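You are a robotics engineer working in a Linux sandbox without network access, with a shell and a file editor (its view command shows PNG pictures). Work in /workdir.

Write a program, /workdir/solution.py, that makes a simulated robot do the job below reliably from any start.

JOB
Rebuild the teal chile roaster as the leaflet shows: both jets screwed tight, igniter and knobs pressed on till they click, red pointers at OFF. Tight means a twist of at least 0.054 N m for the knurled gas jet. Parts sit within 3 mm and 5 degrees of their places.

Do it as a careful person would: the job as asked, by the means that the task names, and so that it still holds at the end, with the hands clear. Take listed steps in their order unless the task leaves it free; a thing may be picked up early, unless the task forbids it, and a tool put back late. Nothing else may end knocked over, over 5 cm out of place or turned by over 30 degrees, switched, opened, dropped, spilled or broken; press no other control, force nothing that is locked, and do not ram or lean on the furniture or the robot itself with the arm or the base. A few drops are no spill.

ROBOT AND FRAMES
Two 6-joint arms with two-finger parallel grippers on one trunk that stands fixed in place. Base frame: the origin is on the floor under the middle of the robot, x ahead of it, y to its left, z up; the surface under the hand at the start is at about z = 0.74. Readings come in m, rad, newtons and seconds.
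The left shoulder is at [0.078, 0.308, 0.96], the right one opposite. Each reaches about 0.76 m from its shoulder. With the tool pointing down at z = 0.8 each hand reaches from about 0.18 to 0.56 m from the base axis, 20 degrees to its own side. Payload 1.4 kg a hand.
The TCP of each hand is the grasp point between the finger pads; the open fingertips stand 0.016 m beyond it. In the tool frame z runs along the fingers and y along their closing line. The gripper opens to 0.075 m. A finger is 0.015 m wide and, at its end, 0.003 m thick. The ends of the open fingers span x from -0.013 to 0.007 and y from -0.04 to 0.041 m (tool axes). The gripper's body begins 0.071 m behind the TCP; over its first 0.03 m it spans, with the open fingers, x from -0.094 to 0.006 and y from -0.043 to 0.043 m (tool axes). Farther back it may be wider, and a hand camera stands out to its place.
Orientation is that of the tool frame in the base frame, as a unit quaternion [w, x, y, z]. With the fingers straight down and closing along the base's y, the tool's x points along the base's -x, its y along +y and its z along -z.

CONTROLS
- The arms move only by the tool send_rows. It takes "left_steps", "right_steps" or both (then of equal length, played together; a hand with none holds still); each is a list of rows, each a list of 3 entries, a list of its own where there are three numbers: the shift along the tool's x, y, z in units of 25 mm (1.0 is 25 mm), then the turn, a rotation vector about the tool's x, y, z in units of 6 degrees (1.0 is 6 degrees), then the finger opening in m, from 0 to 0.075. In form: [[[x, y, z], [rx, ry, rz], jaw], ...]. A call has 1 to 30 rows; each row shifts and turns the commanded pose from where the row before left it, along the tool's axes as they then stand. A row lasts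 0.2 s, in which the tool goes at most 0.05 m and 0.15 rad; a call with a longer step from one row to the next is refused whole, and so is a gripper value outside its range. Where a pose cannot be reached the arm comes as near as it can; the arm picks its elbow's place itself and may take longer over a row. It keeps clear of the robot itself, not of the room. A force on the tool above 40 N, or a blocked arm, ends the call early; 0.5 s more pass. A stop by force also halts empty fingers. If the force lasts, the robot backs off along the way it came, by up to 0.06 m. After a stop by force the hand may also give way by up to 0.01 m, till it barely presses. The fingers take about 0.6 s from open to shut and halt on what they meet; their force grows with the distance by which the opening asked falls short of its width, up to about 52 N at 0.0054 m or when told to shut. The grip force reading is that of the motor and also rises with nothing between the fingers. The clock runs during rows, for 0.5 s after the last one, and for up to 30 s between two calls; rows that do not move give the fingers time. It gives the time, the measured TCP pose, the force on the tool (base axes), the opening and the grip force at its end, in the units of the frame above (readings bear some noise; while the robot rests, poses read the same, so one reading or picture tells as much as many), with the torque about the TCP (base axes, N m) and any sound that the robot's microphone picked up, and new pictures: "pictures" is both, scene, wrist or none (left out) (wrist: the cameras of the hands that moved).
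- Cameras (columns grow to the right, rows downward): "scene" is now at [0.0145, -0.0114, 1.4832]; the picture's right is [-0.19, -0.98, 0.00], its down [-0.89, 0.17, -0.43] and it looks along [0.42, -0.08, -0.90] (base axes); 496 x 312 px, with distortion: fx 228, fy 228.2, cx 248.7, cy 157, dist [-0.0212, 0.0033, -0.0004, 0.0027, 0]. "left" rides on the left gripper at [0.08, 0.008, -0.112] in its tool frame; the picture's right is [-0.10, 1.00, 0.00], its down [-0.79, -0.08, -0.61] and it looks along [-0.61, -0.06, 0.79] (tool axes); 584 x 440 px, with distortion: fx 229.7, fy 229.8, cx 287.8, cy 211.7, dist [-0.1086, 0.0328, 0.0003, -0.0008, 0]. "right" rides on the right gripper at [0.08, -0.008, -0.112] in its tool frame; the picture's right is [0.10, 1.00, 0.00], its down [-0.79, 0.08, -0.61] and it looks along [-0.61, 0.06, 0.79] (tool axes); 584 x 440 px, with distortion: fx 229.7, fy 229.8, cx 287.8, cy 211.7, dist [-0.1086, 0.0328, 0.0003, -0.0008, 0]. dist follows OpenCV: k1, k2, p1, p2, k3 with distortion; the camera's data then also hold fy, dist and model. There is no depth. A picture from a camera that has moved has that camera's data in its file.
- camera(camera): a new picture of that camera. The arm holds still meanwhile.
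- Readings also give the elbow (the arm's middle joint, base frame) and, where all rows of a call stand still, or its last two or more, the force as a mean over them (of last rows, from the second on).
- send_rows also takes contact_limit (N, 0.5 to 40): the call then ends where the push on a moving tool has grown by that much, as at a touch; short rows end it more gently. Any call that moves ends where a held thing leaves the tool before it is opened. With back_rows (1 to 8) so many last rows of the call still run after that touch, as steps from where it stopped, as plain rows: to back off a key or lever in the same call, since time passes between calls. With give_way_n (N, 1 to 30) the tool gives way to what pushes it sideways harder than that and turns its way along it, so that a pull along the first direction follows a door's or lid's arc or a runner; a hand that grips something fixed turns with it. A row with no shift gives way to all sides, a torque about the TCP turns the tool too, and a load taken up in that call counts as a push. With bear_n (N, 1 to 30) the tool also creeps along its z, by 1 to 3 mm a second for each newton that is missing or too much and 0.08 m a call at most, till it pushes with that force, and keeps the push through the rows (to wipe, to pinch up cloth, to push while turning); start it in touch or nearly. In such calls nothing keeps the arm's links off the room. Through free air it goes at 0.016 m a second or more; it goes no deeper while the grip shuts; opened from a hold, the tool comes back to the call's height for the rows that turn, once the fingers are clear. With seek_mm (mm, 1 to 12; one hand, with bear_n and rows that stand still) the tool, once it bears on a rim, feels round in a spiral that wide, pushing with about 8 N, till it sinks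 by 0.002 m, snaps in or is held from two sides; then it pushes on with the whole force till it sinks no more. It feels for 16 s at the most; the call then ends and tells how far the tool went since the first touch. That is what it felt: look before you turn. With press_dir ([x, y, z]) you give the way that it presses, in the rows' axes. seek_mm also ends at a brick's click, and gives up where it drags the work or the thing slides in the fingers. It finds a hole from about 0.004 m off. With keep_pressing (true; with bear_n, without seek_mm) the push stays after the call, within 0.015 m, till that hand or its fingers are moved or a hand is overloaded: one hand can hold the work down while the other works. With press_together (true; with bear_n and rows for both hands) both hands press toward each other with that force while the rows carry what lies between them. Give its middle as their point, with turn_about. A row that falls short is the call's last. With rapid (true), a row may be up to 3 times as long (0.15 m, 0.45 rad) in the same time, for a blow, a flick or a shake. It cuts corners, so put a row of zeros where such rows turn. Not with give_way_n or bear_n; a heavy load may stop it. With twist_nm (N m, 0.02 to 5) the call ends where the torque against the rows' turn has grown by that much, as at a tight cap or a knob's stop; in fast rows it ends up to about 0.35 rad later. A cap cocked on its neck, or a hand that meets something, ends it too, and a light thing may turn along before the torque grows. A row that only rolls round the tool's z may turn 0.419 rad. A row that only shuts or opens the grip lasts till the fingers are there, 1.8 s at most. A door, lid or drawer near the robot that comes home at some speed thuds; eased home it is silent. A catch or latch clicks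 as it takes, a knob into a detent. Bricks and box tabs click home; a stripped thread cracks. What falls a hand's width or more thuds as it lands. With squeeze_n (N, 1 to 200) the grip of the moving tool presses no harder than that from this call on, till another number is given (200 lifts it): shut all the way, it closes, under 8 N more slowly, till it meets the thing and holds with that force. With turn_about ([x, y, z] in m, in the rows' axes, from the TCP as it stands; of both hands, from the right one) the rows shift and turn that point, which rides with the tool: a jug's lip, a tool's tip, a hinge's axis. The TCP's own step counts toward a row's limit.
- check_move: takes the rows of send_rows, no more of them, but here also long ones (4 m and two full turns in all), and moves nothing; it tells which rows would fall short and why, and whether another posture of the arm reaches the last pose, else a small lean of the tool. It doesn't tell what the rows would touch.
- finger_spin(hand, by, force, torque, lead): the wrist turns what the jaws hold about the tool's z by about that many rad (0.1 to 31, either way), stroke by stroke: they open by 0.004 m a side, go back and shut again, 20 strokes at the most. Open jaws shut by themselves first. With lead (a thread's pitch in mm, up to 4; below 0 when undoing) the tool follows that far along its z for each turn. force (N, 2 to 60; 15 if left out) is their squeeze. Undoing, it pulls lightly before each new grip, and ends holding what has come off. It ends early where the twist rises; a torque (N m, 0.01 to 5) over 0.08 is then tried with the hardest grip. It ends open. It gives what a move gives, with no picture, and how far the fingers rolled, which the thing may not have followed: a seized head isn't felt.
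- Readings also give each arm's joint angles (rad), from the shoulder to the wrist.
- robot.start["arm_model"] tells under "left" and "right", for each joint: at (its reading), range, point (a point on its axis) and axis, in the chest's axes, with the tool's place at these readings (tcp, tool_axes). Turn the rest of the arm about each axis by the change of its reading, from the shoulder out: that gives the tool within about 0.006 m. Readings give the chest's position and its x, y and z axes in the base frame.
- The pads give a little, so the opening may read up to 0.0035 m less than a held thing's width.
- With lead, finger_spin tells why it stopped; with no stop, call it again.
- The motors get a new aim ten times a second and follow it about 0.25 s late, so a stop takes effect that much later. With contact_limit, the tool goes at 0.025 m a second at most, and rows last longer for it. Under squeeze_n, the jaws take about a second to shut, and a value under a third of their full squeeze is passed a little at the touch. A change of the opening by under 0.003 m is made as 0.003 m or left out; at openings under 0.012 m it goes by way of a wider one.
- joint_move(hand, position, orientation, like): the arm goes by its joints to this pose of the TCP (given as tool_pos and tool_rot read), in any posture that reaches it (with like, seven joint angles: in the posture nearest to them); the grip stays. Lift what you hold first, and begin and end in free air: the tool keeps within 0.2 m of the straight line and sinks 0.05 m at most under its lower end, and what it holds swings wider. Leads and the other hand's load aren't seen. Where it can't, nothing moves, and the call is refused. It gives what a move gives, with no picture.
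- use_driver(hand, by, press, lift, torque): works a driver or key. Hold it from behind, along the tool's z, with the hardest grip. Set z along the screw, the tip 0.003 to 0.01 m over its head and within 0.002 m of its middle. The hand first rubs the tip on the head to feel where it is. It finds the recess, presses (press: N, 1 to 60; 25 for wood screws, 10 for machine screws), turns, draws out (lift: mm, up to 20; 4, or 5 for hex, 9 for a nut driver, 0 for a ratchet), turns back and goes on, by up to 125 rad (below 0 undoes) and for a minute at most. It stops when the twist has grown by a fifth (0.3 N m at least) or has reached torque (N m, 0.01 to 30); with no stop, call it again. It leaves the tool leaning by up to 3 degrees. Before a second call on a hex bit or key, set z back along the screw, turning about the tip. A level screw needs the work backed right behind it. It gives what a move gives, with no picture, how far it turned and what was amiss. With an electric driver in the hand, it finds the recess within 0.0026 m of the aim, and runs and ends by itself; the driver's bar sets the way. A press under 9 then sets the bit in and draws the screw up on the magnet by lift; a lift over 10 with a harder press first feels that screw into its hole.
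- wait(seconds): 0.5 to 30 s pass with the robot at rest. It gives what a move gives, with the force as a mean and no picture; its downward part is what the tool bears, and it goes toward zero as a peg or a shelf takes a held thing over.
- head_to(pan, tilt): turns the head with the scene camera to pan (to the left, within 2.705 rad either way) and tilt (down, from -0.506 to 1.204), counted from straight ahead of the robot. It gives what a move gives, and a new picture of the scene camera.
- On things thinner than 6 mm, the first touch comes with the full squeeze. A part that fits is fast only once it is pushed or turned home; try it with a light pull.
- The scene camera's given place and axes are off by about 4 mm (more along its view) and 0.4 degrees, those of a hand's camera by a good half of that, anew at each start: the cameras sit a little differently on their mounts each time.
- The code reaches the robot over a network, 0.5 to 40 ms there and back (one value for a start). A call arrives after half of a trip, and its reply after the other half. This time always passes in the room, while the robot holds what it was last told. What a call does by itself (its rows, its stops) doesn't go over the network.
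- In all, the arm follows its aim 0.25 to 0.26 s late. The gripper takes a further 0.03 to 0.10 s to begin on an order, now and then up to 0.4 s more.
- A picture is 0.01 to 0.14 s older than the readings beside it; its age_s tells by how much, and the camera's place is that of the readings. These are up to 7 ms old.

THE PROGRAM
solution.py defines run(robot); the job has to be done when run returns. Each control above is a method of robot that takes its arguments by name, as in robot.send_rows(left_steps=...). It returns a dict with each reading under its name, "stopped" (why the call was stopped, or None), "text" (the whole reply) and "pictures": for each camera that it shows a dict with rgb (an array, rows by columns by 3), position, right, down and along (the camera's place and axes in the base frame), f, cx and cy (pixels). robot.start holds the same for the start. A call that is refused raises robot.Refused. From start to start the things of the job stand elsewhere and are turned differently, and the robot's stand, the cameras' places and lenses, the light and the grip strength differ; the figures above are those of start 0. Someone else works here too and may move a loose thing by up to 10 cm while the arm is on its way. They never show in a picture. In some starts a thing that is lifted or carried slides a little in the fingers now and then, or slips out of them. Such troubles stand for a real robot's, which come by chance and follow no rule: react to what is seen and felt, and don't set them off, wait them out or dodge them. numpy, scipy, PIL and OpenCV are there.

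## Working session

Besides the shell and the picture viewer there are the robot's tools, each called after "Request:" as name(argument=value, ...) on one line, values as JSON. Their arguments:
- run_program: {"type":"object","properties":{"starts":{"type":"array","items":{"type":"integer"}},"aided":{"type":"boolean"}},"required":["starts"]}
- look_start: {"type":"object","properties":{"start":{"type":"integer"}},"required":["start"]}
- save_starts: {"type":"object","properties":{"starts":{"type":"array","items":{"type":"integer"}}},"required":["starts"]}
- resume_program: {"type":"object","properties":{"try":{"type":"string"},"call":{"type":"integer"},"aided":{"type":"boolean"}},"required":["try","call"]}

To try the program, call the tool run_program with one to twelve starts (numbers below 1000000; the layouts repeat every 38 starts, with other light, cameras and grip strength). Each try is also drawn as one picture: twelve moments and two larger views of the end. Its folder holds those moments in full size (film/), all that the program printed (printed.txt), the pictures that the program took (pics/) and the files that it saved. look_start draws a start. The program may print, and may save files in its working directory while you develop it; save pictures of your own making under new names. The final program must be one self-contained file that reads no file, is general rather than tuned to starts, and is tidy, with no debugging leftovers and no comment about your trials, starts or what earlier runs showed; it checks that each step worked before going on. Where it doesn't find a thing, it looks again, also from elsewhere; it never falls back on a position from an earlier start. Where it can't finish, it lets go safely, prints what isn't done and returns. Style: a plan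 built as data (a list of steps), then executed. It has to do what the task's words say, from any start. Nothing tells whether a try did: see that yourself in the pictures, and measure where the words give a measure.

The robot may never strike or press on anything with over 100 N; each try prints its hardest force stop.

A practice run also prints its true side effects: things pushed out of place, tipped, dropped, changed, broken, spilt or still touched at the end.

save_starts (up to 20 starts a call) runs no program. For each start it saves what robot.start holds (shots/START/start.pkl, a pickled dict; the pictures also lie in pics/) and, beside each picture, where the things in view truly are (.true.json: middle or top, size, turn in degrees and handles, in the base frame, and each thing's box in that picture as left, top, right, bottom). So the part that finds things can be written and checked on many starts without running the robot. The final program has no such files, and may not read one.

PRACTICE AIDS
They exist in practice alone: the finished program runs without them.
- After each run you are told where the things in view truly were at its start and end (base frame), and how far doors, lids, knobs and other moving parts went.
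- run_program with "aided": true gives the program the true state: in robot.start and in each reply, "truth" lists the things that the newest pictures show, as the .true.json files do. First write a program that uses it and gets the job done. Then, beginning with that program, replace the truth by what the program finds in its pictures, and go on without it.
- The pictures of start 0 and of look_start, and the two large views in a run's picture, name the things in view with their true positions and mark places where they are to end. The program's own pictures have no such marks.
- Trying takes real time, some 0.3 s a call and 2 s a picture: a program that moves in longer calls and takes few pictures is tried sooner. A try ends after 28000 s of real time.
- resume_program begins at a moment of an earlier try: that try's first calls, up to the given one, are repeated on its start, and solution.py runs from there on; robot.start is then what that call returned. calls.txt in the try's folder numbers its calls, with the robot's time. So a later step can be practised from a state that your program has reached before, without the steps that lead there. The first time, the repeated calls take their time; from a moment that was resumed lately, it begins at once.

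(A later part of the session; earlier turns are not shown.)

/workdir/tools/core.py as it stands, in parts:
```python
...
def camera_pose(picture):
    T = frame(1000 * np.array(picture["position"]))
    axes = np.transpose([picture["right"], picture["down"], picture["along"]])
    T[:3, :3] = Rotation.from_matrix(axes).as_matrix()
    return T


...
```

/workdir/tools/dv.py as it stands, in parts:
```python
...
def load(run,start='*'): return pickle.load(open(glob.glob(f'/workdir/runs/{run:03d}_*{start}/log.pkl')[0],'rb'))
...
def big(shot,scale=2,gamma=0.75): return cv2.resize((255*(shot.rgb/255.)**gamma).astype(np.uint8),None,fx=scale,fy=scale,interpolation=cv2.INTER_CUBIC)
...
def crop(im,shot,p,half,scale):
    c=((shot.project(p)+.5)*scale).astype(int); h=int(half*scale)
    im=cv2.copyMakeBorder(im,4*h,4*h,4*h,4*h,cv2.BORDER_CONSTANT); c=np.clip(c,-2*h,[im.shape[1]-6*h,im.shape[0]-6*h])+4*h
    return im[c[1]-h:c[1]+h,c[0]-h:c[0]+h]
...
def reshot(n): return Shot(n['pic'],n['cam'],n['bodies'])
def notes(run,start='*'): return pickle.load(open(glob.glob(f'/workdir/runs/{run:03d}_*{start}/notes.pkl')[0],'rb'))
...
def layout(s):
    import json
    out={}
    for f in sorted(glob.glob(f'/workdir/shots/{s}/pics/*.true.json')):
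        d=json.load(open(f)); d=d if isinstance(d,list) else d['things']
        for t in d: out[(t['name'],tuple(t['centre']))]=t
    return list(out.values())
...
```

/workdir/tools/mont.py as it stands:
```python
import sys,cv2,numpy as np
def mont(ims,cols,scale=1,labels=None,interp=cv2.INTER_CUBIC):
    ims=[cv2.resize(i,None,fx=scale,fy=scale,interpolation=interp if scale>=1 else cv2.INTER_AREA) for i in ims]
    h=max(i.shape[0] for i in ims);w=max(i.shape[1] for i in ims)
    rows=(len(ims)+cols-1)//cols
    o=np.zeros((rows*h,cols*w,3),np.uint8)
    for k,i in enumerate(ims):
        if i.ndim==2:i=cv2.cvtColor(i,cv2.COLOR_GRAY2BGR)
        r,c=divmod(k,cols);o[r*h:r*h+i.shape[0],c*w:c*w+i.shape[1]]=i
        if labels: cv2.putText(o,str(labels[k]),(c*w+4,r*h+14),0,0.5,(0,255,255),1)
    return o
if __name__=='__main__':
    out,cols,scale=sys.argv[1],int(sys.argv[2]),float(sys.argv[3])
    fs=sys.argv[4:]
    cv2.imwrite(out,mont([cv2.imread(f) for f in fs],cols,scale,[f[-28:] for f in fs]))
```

```bash
cd /workdir; cat src/80*; cat tools/dv.py; cat tools/build.py
```

```text
# --------------------------------------------------------------- the bench

class Bench:
    """Both arms, and what is known about the things on the table."""

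    def __init__(self, robot):
        self.robot = robot
        self.calibration = Calibration()
        self.arms = [Arm(robot, side, self.calibration) for side in ("left", "right")]
        self.fitted = []       # (part, pose on the roaster)

    @property
    def roaster(self):
        return self.calibration.roaster

    def park(self, arm):
        sign = np.sign(SHOULDER[arm.side][1])
        pose = hand_pose((250, 450 * sign, 960), 40 * sign, 10)
        if norm(arm.pose[:3, 3] - pose[:3, 3]) > 60:
            arm.travel(pose)

    def use(self, arm):
        """Get the other arm out of this one's way."""
        self.park(self.arms[arm is self.arms[0]])
        return arm

    def viewpoint(self, arm, point, distance, turns=range(-90, 91, 15)):
        """A pose from which the hand camera looks down on a point, clear of the fingers."""
        ray = np.array([-0.27, 0, 0.96])
        heading = np.degrees(np.arctan2(*(point - SHOULDER[arm.side])[1::-1]))
        options = []
        for turn, lean, back in itertools.product(turns, range(0, 61, 4), (0, 30, 60, 120)):
            pose = hand_pose((0, 0, 0), heading, lean) @ at(0, 0, 0, -turn)
            sight = pose[:3, :3] @ ray
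            pose[:3, 3] = point - (distance + back) * sight - pose[:3, :3] @ arm.mount[:3, 3]
            cost = np.degrees(np.arccos(-sight[2])) + 0.2 * abs(turn) + 0.2 * back
            options.append((cost, pose))
        for _, pose in sorted(options, key=lambda option: option[0]):
            if arm.aloft(pose)[2, 3] < pose[2, 3] + 45 and arm.margin(pose) > 0.05:
                return pose
        raise Trouble("no view of the place can be reached")

    def look(self, arm, point, distance, **options):
        self.use(arm).travel(self.viewpoint(arm, point, distance, **options))
        arm.play([arm.command])
        return self.shoot(arm)

    def shoot(self, arm):
        return arm.shoot([(part.shape, self.roaster @ pose) for part, pose in self.fitted])

    def sight_roaster(self, arm, shot):
        """Correct the calibration by the roaster in this picture, and the shot with it."""
        calibration, hand = self.calibration, arm.pose
        calibration.doubt_roaster(0.2, 0.05)
        H = calibration.roaster_sensitivity(arm.side, arm.read)
        doubt = calibration.spread(H)
        fit = fit_edges(shot, ROASTER, self.roaster, 4 * doubt, (5, 3, 2, 2))
        if fit.score < 0.55:
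            starts = ROASTER.candidates(shot, self.roaster, 50, 5, (-6, -3, 0, 3, 6), 5)
            loose = 4 * doubt + spread(10, 1, 0.2, 3)
            fit = max([fit] + [fit_edges(shot, ROASTER, start, loose, (10, 8, 6, 4, 3, 2, 2))
                               for start in starts], key=lambda fit: fit.score)
        seen = twist(fit.pose, self.roaster)
        note("roaster", shot, ROASTER, fit, seen)
        if fit.score < 0.4 or fit.count < 60:
            return False
        if seen @ inv(doubt) @ seen > 30:
            calibration.doubt_roaster(norm(seen[:2]), abs(np.degrees(seen[5])))
        calibration.update(H, seen, fit.information / 4)
        correction = arm.pose @ inv(hand)
        shot.pose = correction @ shot.pose
        own = 1 + len(arm.load)
        shot.bodies[:own] = [(shape, correction @ pose) for shape, pose in shot.bodies[:own]]
        return True

    def survey_roaster(self, arm):
        for distance, turns in ((240, range(-90, 91, 15)), (300, (-60, 60)), (200, (-30, 30))):
            shot = self.look(arm, carry(self.roaster, (-30, 0, 0)), distance, turns=turns)
            if self.sight_roaster(arm, shot):
                return shot
        raise Trouble("the roaster can't be made out")

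    def find_roaster(self):
        for arm in self.arms:
            self.park(arm)
        for pan, tilt in ((0, 0.95), (0.3, 0.8), (-0.3, 0.8)):
            picture = self.robot.head_to(pan=pan, tilt=tilt)["pictures"]["scene"]
            shot, fits = Shot(picture, camera_pose(picture)), []
            for yaw in (0, 180):
                guess = at(540, 0, ROASTER_TOP, yaw)
                guess = ROASTER.candidates(shot, guess, (200, 260), 12, (-5, 5), 1)[0]
                guess = ROASTER.candidates(shot, guess, 16, 4, range(-15, 16, 3), 1)[0]
                fits.append(fit_edges(shot, ROASTER, guess, spread(10, 2, 0.5, 5), (4, 3, 2, 2)))
            fit = max(fits, key=lambda fit: fit.score)
            if fit.score > 0.35:
                return self.calibration.move_roaster(fit.pose, 8, 1)
        raise Trouble("the roaster isn't in sight")

    def place_lens(self, arm):
        """Measure where the hand camera sits, by its own fingers over the bare table."""
        sign = np.sign(SHOULDER[arm.side][1])
        for y in (300, 360, 240):
            self.use(arm).travel(hand_pose((260, y * sign, 910), -90 * sign))
            shot, hand = self.shoot(arm), arm.pose
            fit = fit_edges(shot, Fingers(arm.width), hand, spread(3, 3, 0.01, 0.01), (10, 6, 4, 2, 2))
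            note("fingers", shot, None, fit, (inv(fit.pose) @ hand)[:3, 3])
            if fit.score > 0.75:
                arm.lens_shift += (inv(fit.pose) @ hand)[:3, 3]
                return
        raise Trouble(f"the {arm.side} fingers can't be made out")

    def drag(self, arm, shift):
        """Pull what the hand holds along the table, building up the force that it takes."""
        goal, force = frame(shift) @ arm.pose, 9.0
        for _ in range(14):
            left = (goal - arm.pose)[:3, 3] * (1, 1, 0)
            if left @ shift < 8 * norm(shift):
                break
            way = left / norm(left)
            aim = frame(-way * max(0, norm(left) - 20)) @ goal
            arm.follow([arm.pushing(aim, way * force + (0, 0, 6))], 15)
            force = np.clip(force + 0.15 * (aim - arm.pose)[:3, 3] @ way, 0, 17)
        note("drag", arm.pose, twist(arm.pose, goal), force, arm.width, arm.reply[arm.side + "_wrist_force"])
        arm.relax()

    def roaster_grasp(self, arm):
        """A grasp on the fitting that is nearest to the robot on the roaster's middle line."""
        yaw, sign = yaw_of(self.roaster), -np.sign(SHOULDER[arm.side][1])
        if abs(yaw) < 90:
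            point, yaw, width = (*SOCKET, 1.0), 45 * sign, 18.8
        else:
            point, yaw, width = (42.6, 0, 0.5), wrap(yaw + 180) + 90 * sign, 4.8
        for lean in range(0, 50, 3):
            grasp = pinch(carry(self.roaster, point), yaw, lean)
            if arm.margin(raised(grasp, 20)) > 0.1:
                return inv(self.roaster) @ grasp, width
        raise Trouble("the roaster is out of reach")

    def bring_roaster(self):
        """Slide the roaster straight in, to where upright hands can work on it."""
        arm = self.arms[int(self.roaster[1, 3] < 20)]
        lane = carry(self.roaster, (-32, 0, 0))[1]
        goal = 345 if abs(yaw_of(self.roaster)) < 90 else 320
        for _ in range(7):
            if self.roaster[0, 3] < goal + 15:
                return
            grasp, width = self.roaster_grasp(arm)
            arm.jaw = width + 14
            self.use(arm).travel(raised(self.roaster @ grasp, 20), low=True)
            arm.settle(raised(self.roaster @ grasp, 20), tries=1)
            self.sight_roaster(arm, self.shoot(arm))
            arm.line(self.roaster @ grasp)
            arm.settle(self.roaster @ grasp, within=1.5, tries=2)
            arm.grip(0, squeeze_n=200)
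            start = arm.pose
            if abs(arm.width - width) < 4:
                length = min(100, self.roaster[0, 3] - goal + 4)
                try:
                    self.drag(arm, np.array([-length, np.clip(lane - start[1, 3], -10, 10), 0]))
                except Trouble as trouble:
                    note("drag", trouble)
            self.calibration.move_roaster(frame((arm.pose - start)[:3, 3]) @ self.roaster, 6, 3)
            arm.grip(width + 14)
            arm.line(raised(arm.pose, 35))
            if not self.sight_roaster(arm, self.shoot(arm)):
                self.survey_roaster(arm)
        raise Trouble("the roaster can't be brought within reach")


"""dev helpers around core"""
import sys; sys.path.insert(0,'/workdir/tools')
from core import *
import core, pickle, glob, time, os
from mont import mont
np.set_printoptions(precision=1,suppress=True,linewidth=170)
def save(f,im): cv2.imwrite('/workdir/v/'+f,im[...,::-1])
def load(run,start='*'): return pickle.load(open(glob.glob(f'/workdir/runs/{run:03d}_*{start}/log.pkl')[0],'rb'))
def fmt(T): return '(%.1f %.1f %.1f | yaw %.1f tilt %.1f)'%(*T[:3,3],yaw_of(T),tilt_of(T))
def fmtw(d): return '(%.1f %.1f %.1f | %.1f %.1f %.1f)'%(*d[:3],*np.degrees(d[3:]))
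def true_roaster(truth):
    t=[t for t in truth if t['name']=='chile roaster'][0]
    return at(t['centre'][0]*1000,t['centre'][1]*1000,800,t['yaw']+90)@at(23,0,0)
def dots(im,px,col,scale,r=6):
    for q in px:
        if np.isfinite(q).all() and abs(q).max()<2000: cv2.circle(im,tuple((((q+.5)*scale-.5)*8).round().astype(int)),r,col,-1,cv2.LINE_AA,3)
def big(shot,scale=2,gamma=0.75): return cv2.resize((255*(shot.rgb/255.)**gamma).astype(np.uint8),None,fx=scale,fy=scale,interpolation=cv2.INTER_CUBIC)
def draw(shot,model,pose,scale=2,im=None):
    im=big(shot,scale) if im is None else im
    P,px,n,off,w=model.measure(shot,pose,2); ok=(w>0.2)&(abs(off)<1)
    dots(im,px[ok],(0,255,0),scale); dots(im,px[~ok],(255,0,0),scale); return im
def wire(shot,shape,pose,scale=2,im=None,col=(255,0,255),step=2,hide=True):
    im=big(shot,scale) if im is None else im
    P=carry(pose,np.vstack([s.edges(carry(inv(pose),shot.eye),step) for s in shape])[:,:3])
    if hide:
        r=P-shot.eye; P=P[cast([(shape,pose)],shot.eye,r/norm(r)[:,None])[0]>norm(r)-0.5]
    dots(im,shot.project(P),col,scale,5); return im
def crop(im,shot,p,half,scale):
    c=((shot.project(p)+.5)*scale).astype(int); h=int(half*scale)
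    im=cv2.copyMakeBorder(im,4*h,4*h,4*h,4*h,cv2.BORDER_CONSTANT); c=np.clip(c,-2*h,[im.shape[1]-6*h,im.shape[0]-6*h])+4*h
    return im[c[1]-h:c[1]+h,c[0]-h:c[0]+h]
class Fake:
    def __init__(s,start): s.start=start

class Rec:
    """records calls, keeps truth, numbers calls"""
    def __init__(s,robot): s._r=robot; s.start=robot.start; s.log=[('start',{},robot.start)]; s.n=0; s.truth=list(robot.start.get('truth') or []); s.t=0; s.notes=[]
    def __getstate__(s): return dict(start=s.start,n=s.n,truth=s.truth,t=s.t)
    def __setstate__(s,d): s.__dict__.update(d); s.log=[]; s.notes=[]
    def __getattr__(s,name):
        if name.startswith('_'): raise AttributeError(name)
        if name=='Refused': return s._r.Refused
        def f(**k):
            r=getattr(s._r,name)(**k); s.n+=1; s.log.append((name,k,r)); s.t=r.get('time_s',s.t)
            if r.get('truth'): s.truth=r['truth']
            extra=' | '.join(l for l in r['text'].split('\n') if l.strip() and not l.startswith(('left_','right_','chest','time_s','head pan','left joints','right joints')))
            if extra and name not in('camera','head_to') or r.get('stopped'): print(f'   #{s.n} t{s.t:.0f} {name}: {extra[:400]}')
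            return r
        return f
REC=[None]
def say(*a): print(f'#{REC[0].n} t{REC[0].t:.0f}',*a,flush=True)
def _note(tag,*a):
    rec=REC[0]
    if len(a)>=3 and isinstance(a[2],Fit):
        shot,model,fit=a[:3]; say(tag,fmt(fit.pose),'score %.2f n %d'%(fit.score,fit.count),*[fmtw(x) if isinstance(x,np.ndarray) and x.shape==(6,) else x for x in a[3:]])
        keep(tag,shot,fit.pose)
    else: say(tag,*[fmt(x) if isinstance(x,np.ndarray) and x.shape==(4,4) else fmtw(x) if isinstance(x,np.ndarray) and x.shape==(6,) else '%.2f'%x if isinstance(x,float) else x for x in a])
def keep(tag,shot,pose=None,**k):
    rec=REC[0]
    rec.notes.append(dict(tag=tag,n=rec.n,pic=dict(rgb=shot.rgb,f=shot.focal[0],fy=shot.focal[1],cx=shot.centre[0],cy=shot.centre[1],dist=shot.dist),cam=shot.pose.copy(),bodies=list(shot.bodies),pose=pose,truth=rec.truth,**k))
core.note=_note
def reshot(n): return Shot(n['pic'],n['cam'],n['bodies'])
def notes(run,start='*'): return pickle.load(open(glob.glob(f'/workdir/runs/{run:03d}_*{start}/notes.pkl')[0],'rb'))
def begin(robot,state=None):
    if state:
        b=pickle.load(open(glob.glob('/workdir/runs/'+state)[0],'rb')); b.robot._r=robot; REC[0]=b.robot; return b
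    REC[0]=Rec(robot); return Bench(REC[0])
def mark(b,tag=''):
    pickle.dump(b,open(f'state{REC[0].n}.pkl','wb')); say('== checkpoint',tag)
def end():
    rec=REC[0]; pickle.dump(rec.notes,open('notes.pkl','wb'))
    pickle.dump([(n,k,{a:b for a,b in r.items() if a!='pictures'}) for n,k,r in rec.log],open('log.pkl','wb'))
def things(name): return [t for t in REC[0].truth if t['name']==name]
def show(arm,tag,T=None):
    r=arm.reply; h=arm.side; J=forward(h,arm.q)[1]; W=np.linalg.solve(J.T,STIFFNESS*(arm.command-arm.bias-arm.q))
    say(tag,h,fmt(arm.pose),'' if T is None else 'err '+fmtw(twist(arm.pose,T)),'F',np.array(r.get(h+'_mean force',r[h+'_wrist_force'])),'Fk',W[:3],'Tz',r[h+'_torque'][2],'w %.1f'%arm.width,'g',r[h+'_grip_force'])
def plane(shot,T,xr,yr,res=0.2,step=10,gamma=0.6,vertical=False):
    """picture laid on the x-y plane of T (or its x-z plane), x to the right, y/z up, with a grid"""
    xs=np.arange(xr[0],xr[1],res); ys=np.arange(yr[1],yr[0],-res); X,Y=np.meshgrid(xs,ys)
    P=np.stack([X,0*X,Y] if vertical else [X,Y,0*X],-1)
    im=cv2.remap((255*(shot.rgb/255.)**gamma).astype(np.uint8),shot.project(carry(T,P)).astype(np.float32),None,cv2.INTER_CUBIC); o=im.copy()
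    for x in np.arange(np.ceil(xr[0]/step)*step,xr[1],step):
        c=int(round((x-xr[0])/res)); cv2.line(o,(c,0),(c,len(ys)),(0,0,255)); [cv2.putText(k,'%d'%x,(c+1,10),0,.35,(0,0,255)) for k in(o,im)]
    for y in np.arange(np.ceil(yr[0]/step)*step,yr[1],step):
        c=int(round((yr[1]-y)/res)); cv2.line(o,(0,c),(len(xs),c),(0,0,255)); [cv2.putText(k,'%d'%y,(0,c-1),0,.35,(0,0,255)) for k in(o,im)]
    return cv2.addWeighted(im,.75,o,.25,0)
def facing(shot,p):
    """frame at p whose x-z plane faces the camera"""
    d=np.array(p)-shot.eye; return at(*p,np.degrees(np.arctan2(d[1],d[0]))-90)
def tpose(t): return at(*(1000*np.array(t['centre'])),t['yaw'])
def nearest(name,p): 
    c=things(name)
    return min(c,key=lambda t:norm(1000*np.array(t['centre'])-p)) if c else None
def tshow(b,name,p):
    t=nearest(name,np.array(p))
    if t is None: return say(name,'not in truth')
    TR=[x for x in REC[0].truth if x['name']=='chile roaster']
    TR=true_roaster(TR) if TR else b.roaster
    say('   truth',name,1000*np.array(t['centre']),'yaw',t['yaw'],'tilt',t['tilt'],'z',t['foot_top_z'],'size',t['size'],'| on roaster',carry(inv(TR),1000*np.array(t['centre'])),'roaster',fmt(TR))
def snap(b,arm,tag,name=None):
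    s=b.shoot(arm); keep(tag,s,arm.pose,width=arm.width)
    if name: tshow(b,name,arm.pose[:3,3])
    return s
def resync(arm):
    q=Rotation.from_matrix(arm.read[:3,:3]).as_quat()
    arm.take(arm.robot.joint_move(hand=arm.side,position=(arm.read[:3,3]/1000).tolist(),orientation=[q[3],*q[:3]]))
    arm.command=arm.q
def dmont(run,out,idx=None,half=110,scale=2,cols=4,p=(0,0,10),start='*'):
    N=notes(run,start); ims=[];lab=[]
    for i,n in enumerate(N):
        if idx is not None and i not in idx: continue
        if idx is None and n['tag']=='roaster': continue
        s=reshot(n); ims.append(crop(big(s,scale),s,carry(s.bodies[0][1],p),half,scale)[...,::-1]); lab.append(f"{i} {n['tag']} #{n['n']}")
    cv2.imwrite('/workdir/v/'+out,mont(ims,cols,1,lab))
def spin(b,arm,P,total0=0):
    """P(z,yaw); returns when tight"""
    mid=np.degrees(np.arctan2(*(P(0,0)[:3,3]-SHOULDER[arm.side])[1::-1])); cur=mid; total=total0; hits=0
    while total<1400:
        z=max(3.5,6-total/360)
        arm.grip(23)
        arm.follow([arm.angles(P(z,y))+arm.bias for y in np.linspace(cur,mid+100,20)],46); cur=mid+100
        arm.settle(P(z,cur),within=1.2,tries=2)
        arm.grip(0,squeeze_n=20)
        while cur>mid-90:
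            d=min(cur-(mid-100),max(20,980-total))
            arm.play([arm.angles(P(z,y))+arm.bias for y in np.linspace(cur,cur-d,int(d/7.5)+2)[1:]]); cur-=d; total+=d
            tz=arm.reply[arm.side+'_torque'][2]; lag=(arm.command-arm.bias-arm.q)[5]*1000
            say('spin %.0f Tz %.2f lag %.1f w %.1f'%(total,tz,lag,arm.width),fmtw(twist(arm.pose,P(z,cur))))
            hits=hits+1 if (tz-0.045)/0.16+(lag-7)/16>1.1 else 0
            if hits==2: arm.relax(); arm.grip(23); return True
    return False
def lower(arm,P,zs,amp=0.5):
    for z in zs:
        arm.play(arm.angles(P(z))+arm.bias+amp*DITHER); show(arm,f'z{z}',P(0))
def layout(s):
    import json
    out={}
    for f in sorted(glob.glob(f'/workdir/shots/{s}/pics/*.true.json')):
        d=json.load(open(f)); d=d if isinstance(d,list) else d['things']
        for t in d: out[(t['name'],tuple(t['centre']))]=t
    return list(out.values())
def xpick(b,arm,name,W,opening,sq=40,up=25):
    arm.jaw=opening; b.use(arm).travel(raised(W,up)); arm.settle(raised(W,up),tries=1); snap(b,arm,'above')
    arm.line(W); arm.settle(W,within=1,tries=2); show(arm,'at',W)
    arm.grip(0,squeeze_n=sq); show(arm,'gripped',W); snap(b,arm,'gripped',name)
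    arm.line(raised(W,40)); arm.settle(raised(W,40),tries=1); arm.play([arm.command]*3); show(arm,'lifted',raised(W,40)); snap(b,arm,'lifted',name)
def xput(b,arm,name,P,hover,offsets,depth=-3):
    """P(z,d) hand pose"""
    arm.travel(P(hover+10,(0,0))); arm.settle(P(hover+10,(0,0)),tries=2); b.sight_roaster(arm,snap(b,arm,'over',name))
    for d in offsets:
        arm.line(P(hover,d)); arm.settle(P(hover,d),tries=2); snap(b,arm,'hover',name)
        for z in np.linspace(hover,depth,4)[1:]: arm.play(arm.angles(P(z,d))+arm.bias+0.6*DITHER)
        show(arm,f'down {d}',P(0,(0,0))); snap(b,arm,f'down{d}',name)
def xrelease(b,arm,name,opening):
    T=arm.pose; arm.follow([arm.angles(T)+arm.bias],20); arm.grip(opening); arm.line(raised(T,30)); snap(b,arm,'released',name); mark(b,name)
import glob,sys
src=''.join(open(f).read() for f in sorted(glob.glob('/workdir/src/*.py')))
open('/workdir/tools/core.py','w').write(src)
if 'final' in sys.argv: open('/workdir/solution.py','w').write(src.rstrip()+'\n')
print(src.count('\n'),'lines')
```

```bash
cd /workdir; cat solution.py; ls tools runs shots/0 shots/0/pics; cat shots/0/pics/000_scene.true.json | python -c "
import json,sys
d=json.load(sys.stdin); d=d if isinstance(d,list) else d['things']
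for t in d: print(t)"
```

```text
import sys; sys.path.insert(0,'/workdir/tools')
from dv import *
import core
def run(robot):
    b=begin(robot); L,R=b.arms; rb=REC[0]
    try:
        core.TRAVEL_HEIGHT=945
        for arm in b.arms: b.park(arm)
        pic=rb.head_to(pan=0,tilt=0.95)['pictures']['scene']; keep('scene',Shot(pic,camera_pose(pic)))
        truth=list(rb.truth); TR=true_roaster(truth); lane=TR[1,3]
        b.calibration.move_roaster(TR,0.3,0.2)
        def look(arm,p,d,turns=(0,)):
            core.TRAVEL_HEIGHT=890; pose=b.viewpoint(arm,np.array(p,float),d,turns); core.TRAVEL_HEIGHT=945
            b.use(arm).travel(pose); arm.play([arm.command]); return b.shoot(arm)
        def sight(arm,s):
            try: b.sight_roaster(arm,s)
            except Trouble: pass
        for arm in(L,R):
            b.place_lens(arm)
            for turns in((0,),(-60,60)): sight(arm,look(arm,carry(b.roaster,(-30,0,0)),220,turns))
            views=[(620,lane+290,746),(420,lane+270,746)] if arm is L else [(440,lane-260,750),(630,lane-330,750)]
            for p in views:
                s=look(arm,p,270); sight(arm,s); keep('survey',s,arm.pose,width=arm.width)
                truth+= [t for t in rb.truth if (t['name'],t['centre']) not in [(u['name'],u['centre']) for u in truth]]
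            names=('burner body','large flame ring','large flame cover','small flame ring','small flame cover','gas knob') if arm is L else ('knurled gas jet','spark igniter','pan support')
            todo=[t for n in names for t in [t for t in truth if t['name']==n][:2]]
            for i,t in enumerate(todo):
                p=1000*np.array(t['centre']); p[2]=max(1000*t['foot_top_z'][1]+22,800 if arm is R else 0); head=np.degrees(np.arctan2(*(p-SHOULDER[arm.side])[1::-1]))
                if arm is R and t['name']!='pan support' and p[1]<lane-215: p[2]=830
                for lean in range(0,60,4):
                    W=pinch(p,head,lean)
                    if arm.margin(W)>0.2: break
                arm.jaw=60 if arm is L else 30
                if i==0: arm.travel(W)
                else:
                    up=lambda T:raised(T,max(0,865-T[2,3]))
                    arm.follow(arm.straight(arm.pose,up(arm.pose))+arm.straight(up(arm.pose),up(W))+arm.straight(up(W),W))
                arm.play([arm.command]); s=b.shoot(arm); keep('close',s,arm.pose,width=arm.width,target=t)
            arm.jaw=75
        pickle.dump(truth,open('truth.pkl','wb'))
    finally: end()
runs:
002_start1
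004_start2
005_start2
006_start31
007_start2
008_start2
009_start1
009_start11
009_start25
009_start32
009_start4
009_start9
010_start2
011_start2
012_start2
013_start2
014_start2
015_start2
016_start2
017_start2
018_start2
019_start2
020_start2
021_start2
022_start2
023_start2
024_start2
025_start2
026_start2
027_start2
028_start2
029_start2
030_start2
031_start2
032_start1
032_start11
032_start12
032_start17
032_start4
032_start6
032_start7
032_start9

shots/0:
pics
start.pkl

shots/0/pics:
000_left.json
000_left.png
000_left.true.json
000_right.json
000_right.png
000_right.true.json
000_scene.json
000_scene.png
000_scene.true.json

tools:
__pycache__
build.py
core.py
dev.py
dv.py
eng.py
err1.py
err2.py
fing.py
geo1.pkl
geo1.py
geo2.pkl
geo2.py
mont.py
pr.sh
vis.py
{'name': 'chile roaster', 'centre': [0.59, -0.053, 0.779], 'size': [0.25, 0.296, 0.077], 'yaw': -91.0, 'tilt': 0, 'foot_top_z': [0.74, 0.817], 'box': [194, 68, 269, 141]}
{'name': 'burner body', 'centre': [0.678, 0.186, 0.767], 'size': [0.112, 0.112, 0.043], 'yaw': 2.0, 'tilt': 0, 'foot_top_z': [0.746, 0.789], 'box': [153, 82, 181, 107]}
{'name': 'large flame ring', 'centre': [0.697, 0.317, 0.753], 'size': [0.112, 0.112, 0.014], 'yaw': -90.0, 'tilt': 0, 'foot_top_z': [0.746, 0.76], 'box': [120, 85, 150, 109]}
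{'name': 'large flame cover', 'centre': [0.548, 0.315, 0.752], 'size': [0.12, 0.12, 0.012], 'yaw': -90.0, 'tilt': 0, 'foot_top_z': [0.746, 0.758], 'box': [118, 114, 151, 141]}
{'name': 'small flame ring', 'centre': [0.569, 0.148, 0.753], 'size': [0.038, 0.036, 0.014], 'yaw': -84.0, 'tilt': 0, 'foot_top_z': [0.746, 0.76], 'box': [174, 111, 184, 121]}
{'name': 'small flame cover', 'centre': [0.402, 0.229, 0.747], 'size': [0.044, 0.044, 0.014], 'yaw': 67.0, 'tilt': 0, 'foot_top_z': [0.74, 0.754], 'box': [152, 153, 166, 165]}
{'name': 'pan support', 'centre': [0.514, -0.335, 0.784], 'size': [0.062, 0.008, 0.077], 'yaw': -180.0, 'tilt': 0, 'foot_top_z': [0.746, 0.823], 'box': [304, 105, 311, 115]}
{'name': 'pan support', 'centre': [0.514, -0.375, 0.784], 'size': [0.062, 0.008, 0.077], 'yaw': -180.0, 'tilt': 0, 'foot_top_z': [0.746, 0.823], 'box': [314, 104, 320, 113]}
{'name': 'pan support', 'centre': [0.514, -0.415, 0.784], 'size': [0.062, 0.008, 0.077], 'yaw': -180.0, 'tilt': 0, 'foot_top_z': [0.746, 0.823]}
{'name': 'pan support', 'centre': [0.514, -0.455, 0.784], 'size': [0.062, 0.008, 0.077], 'yaw': -180.0, 'tilt': 0, 'foot_top_z': [0.746, 0.823]}
{'name': 'roasting screen', 'centre': [0.67, -0.362, 0.758], 'size': [0.272, 0.2, 0.036], 'yaw': -88.0, 'tilt': 0, 'foot_top_z': [0.74, 0.776], 'handles': [[0.673, -0.461, 0.766]], 'box': [267, 64, 332, 101]}
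{'name': 'knurled gas jet', 'centre': [0.472, -0.235, 0.77], 'size': [0.015, 0.015, 0.016], 'yaw': -90.0, 'tilt': 0, 'foot_top_z': [0.762, 0.777]}
{'name': 'knurled gas jet', 'centre': [0.518, -0.235, 0.77], 'size': [0.015, 0.015, 0.016], 'yaw': -90.0, 'tilt': 0, 'foot_top_z': [0.762, 0.777]}
{'name': 'spark igniter', 'centre': [0.495, -0.285, 0.769], 'size': [0.012, 0.012, 0.032], 'yaw': -90.0, 'tilt': 0, 'foot_top_z': [0.753, 0.785]}
{'name': 'gas knob', 'centre': [0.45, 0.147, 0.758], 'size': [0.04, 0.038, 0.028], 'yaw': 2.0, 'tilt': 14, 'foot_top_z': [0.739, 0.777], 'box': [175, 137, 187, 149]}
{'name': 'gas knob', 'centre': [0.479, 0.203, 0.76], 'size': [0.04, 0.038, 0.028], 'yaw': -170.0, 'tilt': 0, 'foot_top_z': [0.746, 0.774], 'box': [158, 133, 171, 144]}
```

View /workdir/start0/pics/000_scene.png

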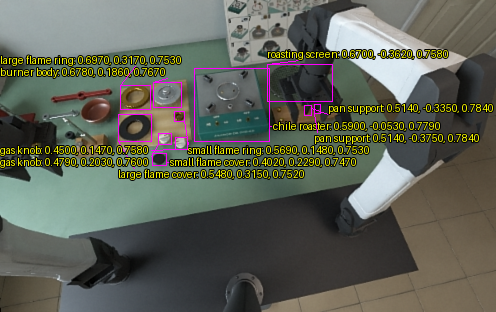

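```bash
cd /workdir; cat tools/mont.py; cat > /tmp/a.py <<'E'
import sys; sys.path.insert(0,'/workdir/tools')
from dv import *
ims=[];lab=[]
for s in (1,7,11):
    N=notes(32,f'start{s}')
    print(s,[n['tag'] for n in N])
    for n in N:
        if n['tag']=='survey': ims.append(n['pic']['rgb'][...,::-1]); lab.append(f'{s} {n["n"]}')
cv2.imwrite('/workdir/v/a.png',mont(ims,4,1,lab))
E
python /tmp/a.py
```

```text
import sys,cv2,numpy as np
def mont(ims,cols,scale=1,labels=None,interp=cv2.INTER_CUBIC):
    ims=[cv2.resize(i,None,fx=scale,fy=scale,interpolation=interp if scale>=1 else cv2.INTER_AREA) for i in ims]
    h=max(i.shape[0] for i in ims);w=max(i.shape[1] for i in ims)
    rows=(len(ims)+cols-1)//cols
    o=np.zeros((rows*h,cols*w,3),np.uint8)
    for k,i in enumerate(ims):
        if i.ndim==2:i=cv2.cvtColor(i,cv2.COLOR_GRAY2BGR)
        r,c=divmod(k,cols);o[r*h:r*h+i.shape[0],c*w:c*w+i.shape[1]]=i
        if labels: cv2.putText(o,str(labels[k]),(c*w+4,r*h+14),0,0.5,(0,255,255),1)
    return o
if __name__=='__main__':
    out,cols,scale=sys.argv[1],int(sys.argv[2]),float(sys.argv[3])
    fs=sys.argv[4:]
    cv2.imwrite(out,mont([cv2.imread(f) for f in fs],cols,scale,[f[-28:] for f in fs]))
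1 ['scene', 'fingers', 'roaster', 'roaster', 'roaster', 'survey', 'roaster', 'survey', 'close', 'close', 'close', 'close', 'close', 'close', 'close', 'fingers', 'roaster', 'roaster', 'roaster', 'survey', 'roaster', 'survey', 'close', 'close', 'close', 'close', 'close']
7 ['scene', 'fingers', 'roaster', 'roaster', 'roaster', 'survey', 'roaster', 'survey', 'close', 'close', 'close', 'close', 'close', 'close', 'close', 'fingers', 'roaster', 'roaster', 'roaster', 'survey', 'roaster', 'survey', 'close', 'close', 'close', 'close', 'close']
11 ['scene', 'fingers', 'roaster', 'roaster', 'roaster', 'survey', 'roaster', 'survey', 'close', 'close', 'close', 'close', 'close', 'close', 'close', 'fingers', 'roaster', 'roaster', 'roaster', 'survey', 'roaster', 'survey', 'close', 'close', 'close', 'close', 'close']
```

View /workdir/v/a.png

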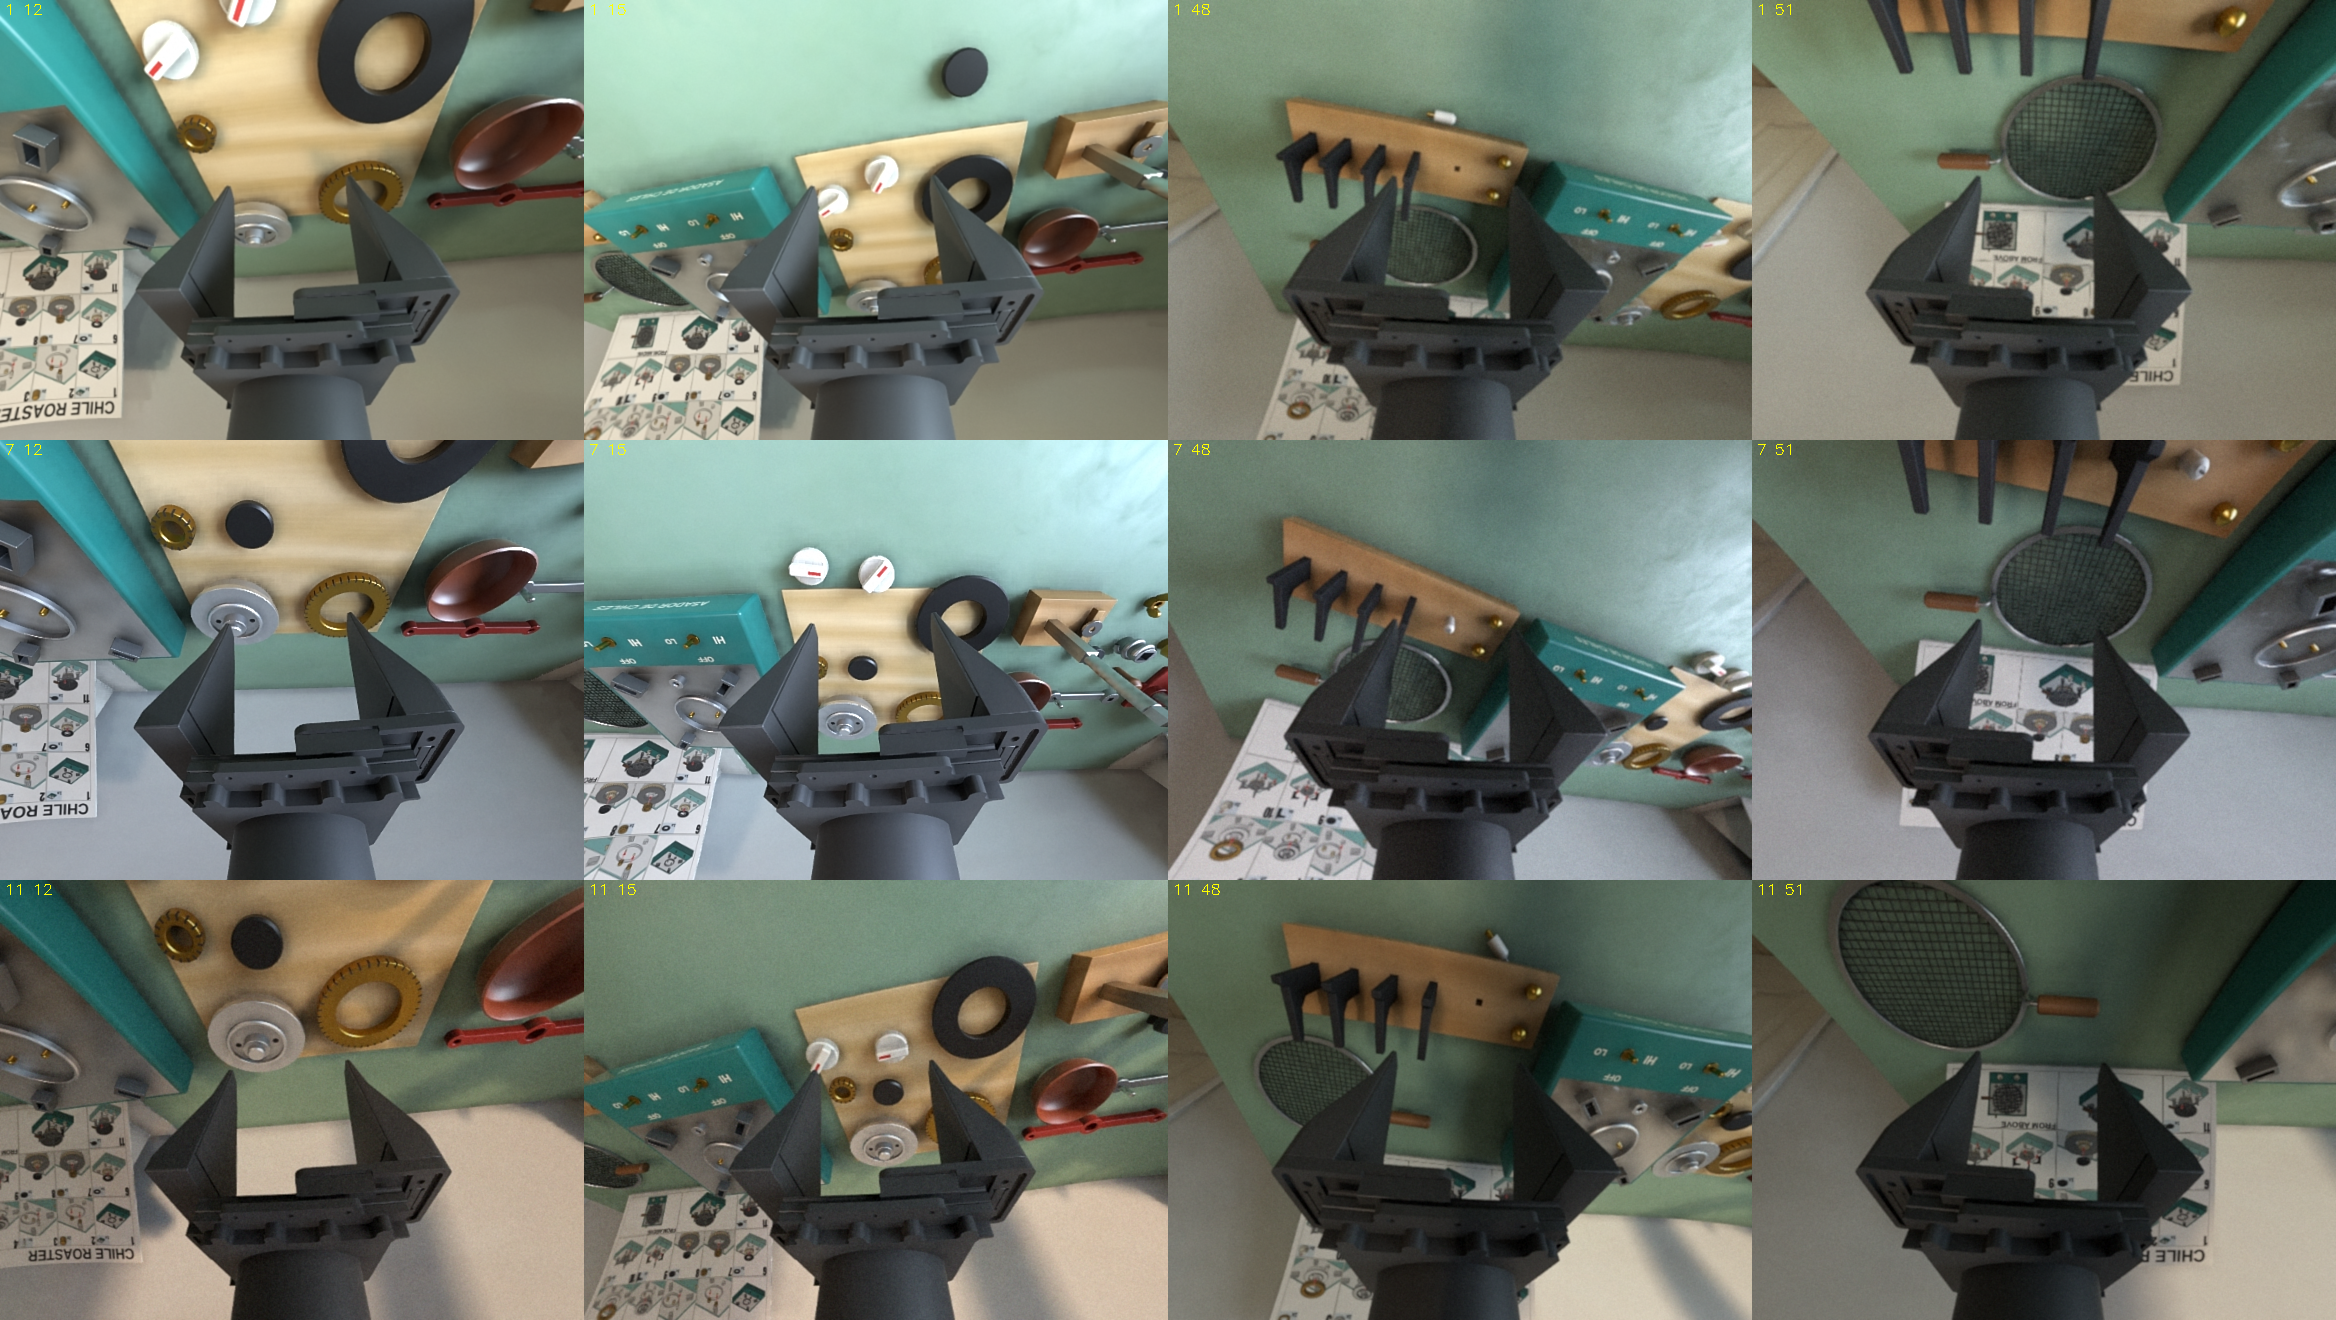

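```bash
cd /workdir; cat > /tmp/a.py <<'E'
import sys; sys.path.insert(0,'/workdir/tools')
from dv import *
ims=[];lab=[]
for s in (1,6,7,11,12,17):
    N=notes(32,f'start{s}')
    for n in N:
        if n['tag']=='close':
            S=reshot(n); p=1000*np.array(n['target']['centre'])
            ims.append(crop(big(S,1,1),S,p,90,1)[...,::-1]); lab.append(f'{s} {n["target"]["name"][-9:]}')
    while len(ims)%12: ims.append(ims[-1]*0); lab.append('')
cv2.imwrite('/workdir/v/a.png',mont(ims,12,1,lab))
E
python /tmp/a.py
```

```text
(no output)
```

View /workdir/v/a.png

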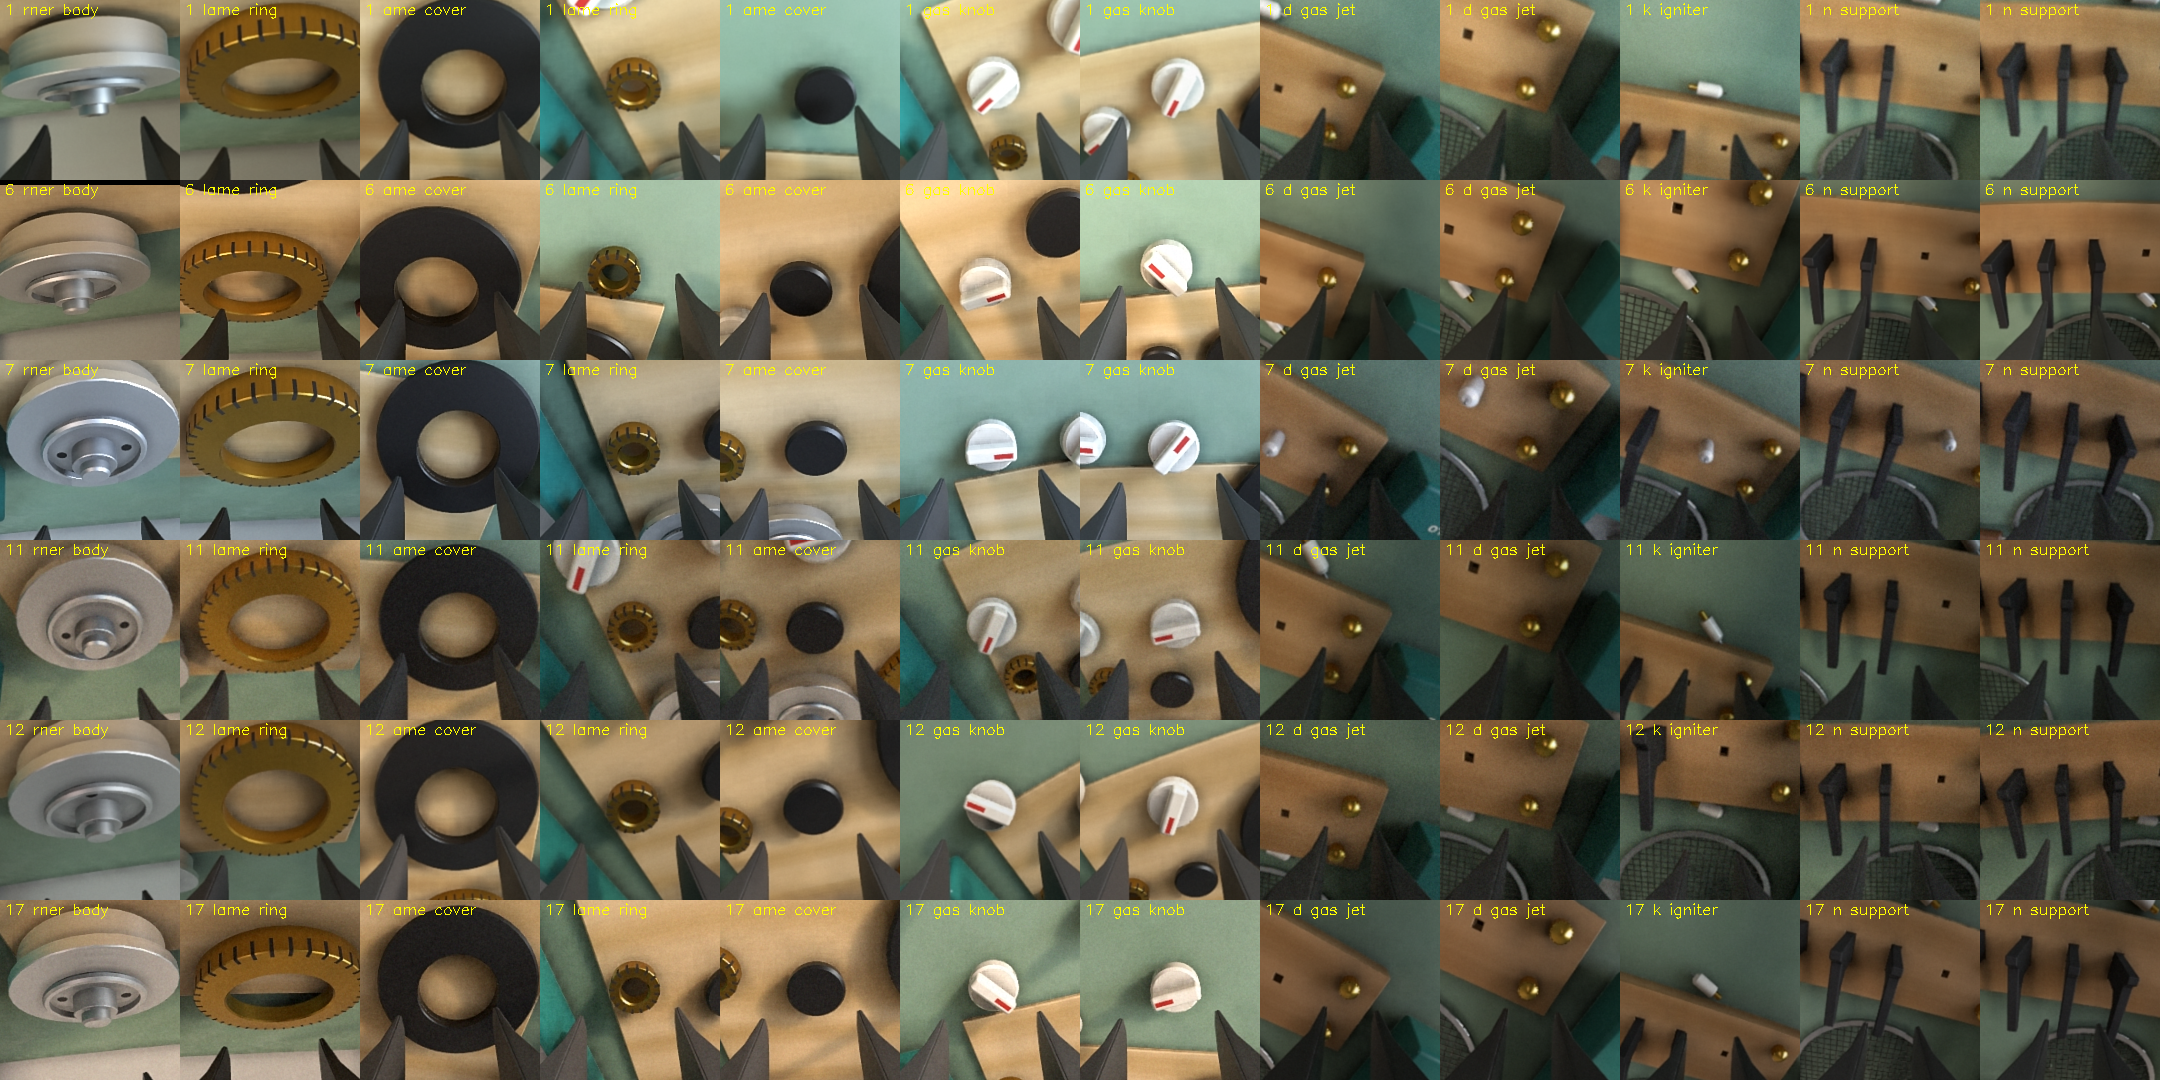

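```bash
cd /workdir; ls runs/032_start1 runs/032_start1/pics | head -60; cat runs/032_start1/pics/005_left.json 2>/dev/null | head -30; head -30 runs/032_start1/calls.txt
```

```text
runs/032_start1:
calls.txt
film
film.png
log.pkl
notes.pkl
pics
printed.txt
solution.py
truth.pkl

runs/032_start1/pics:
000_left.json
000_left.png
000_right.json
000_right.png
000_scene.json
000_scene.png
001_scene.json
001_scene.png
003_left.json
003_left.png
007_left.json
007_left.png
011_left.json
011_left.png
015_left.json
015_left.png
018_left.json
018_left.png
022_left.json
022_left.png
025_left.json
025_left.png
029_left.json
029_left.png
032_left.json
032_left.png
036_left.json
036_left.png
039_left.json
039_left.png
043_left.json
043_left.png
047_right.json
047_right.png
050_right.json
050_right.png
054_right.json
054_right.png
058_right.json
058_right.png
061_right.json
061_right.png
065_right.json
065_right.png
068_right.json
068_right.png
072_right.json
072_right.png
1 1.1 s head_to
2 4.9 s send_rows
3 5.0 s camera
4 9.0 s send_rows
5 9.8 s send_rows
6 9.8 s camera
7 14.0 s send_rows
8 14.8 s send_rows
9 14.8 s camera
10 19.6 s send_rows
11 20.4 s send_rows
12 20.4 s camera
13 23.6 s send_rows
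14 24.3 s send_rows
15 24.4 s camera
16 28.4 s send_rows
17 29.1 s send_rows
18 29.2 s camera
19 31.8 s send_rows
20 32.5 s send_rows
21 32.5 s camera
22 35.5 s send_rows
23 36.2 s send_rows
24 36.3 s camera
25 39.1 s send_rows
26 39.8 s send_rows
27 39.8 s camera
28 43.2 s send_rows
29 44.0 s send_rows
30 44.0 s camera
```

```bash
cd /workdir; cat > /tmp/a.py <<'E'
import sys; sys.path.insert(0,'/workdir/tools')
from dv import *
import json
D={}
for s in (1,4,6,7,9,11,12,17):
    N=notes(32,f'start{s}'); d=f'/workdir/runs/032_start{s}'
    pics=[(f,cv2.imread(f)[...,::-1]) for f in sorted(glob.glob(d+'/pics/*.png'))]
    for n in N:
        f=[f for f,im in pics if im.shape==n['pic']['rgb'].shape and (im==n['pic']['rgb']).all()]
        j=json.load(open(f[0][:-4]+'.json')); n['side']=f[0].split('_')[-1][:-4]; n['readcam']=camera_pose(j)
    st=pickle.load(open(f'/workdir/shots/{s}/start.pkl','rb'))
    truth=pickle.load(open(d+'/truth.pkl','rb')) if os.path.exists(d+'/truth.pkl') else layout(s)
    D[s]=dict(notes=N,truth=truth)
pickle.dump(D,open('/workdir/tools/d32.pkl','wb'))
ims=[]
for s in (1,7,12):
    for n in D[s]['notes']:
        if n['tag']=='close' and n['target']['name'] in('knurled gas jet','spark igniter'):
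            S=reshot(n); p=1000*np.array(n['target']['centre']); ims.append(crop(big(S,6,.6),S,p,28,6)[...,::-1])
cv2.imwrite('/workdir/v/a.png',mont(ims,5,1))
E
python /tmp/a.py; ls -la tools/d32.pkl
```

```text
-rw-r--r-- 1 agent agent 129862299 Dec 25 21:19 tools/d32.pkl
```

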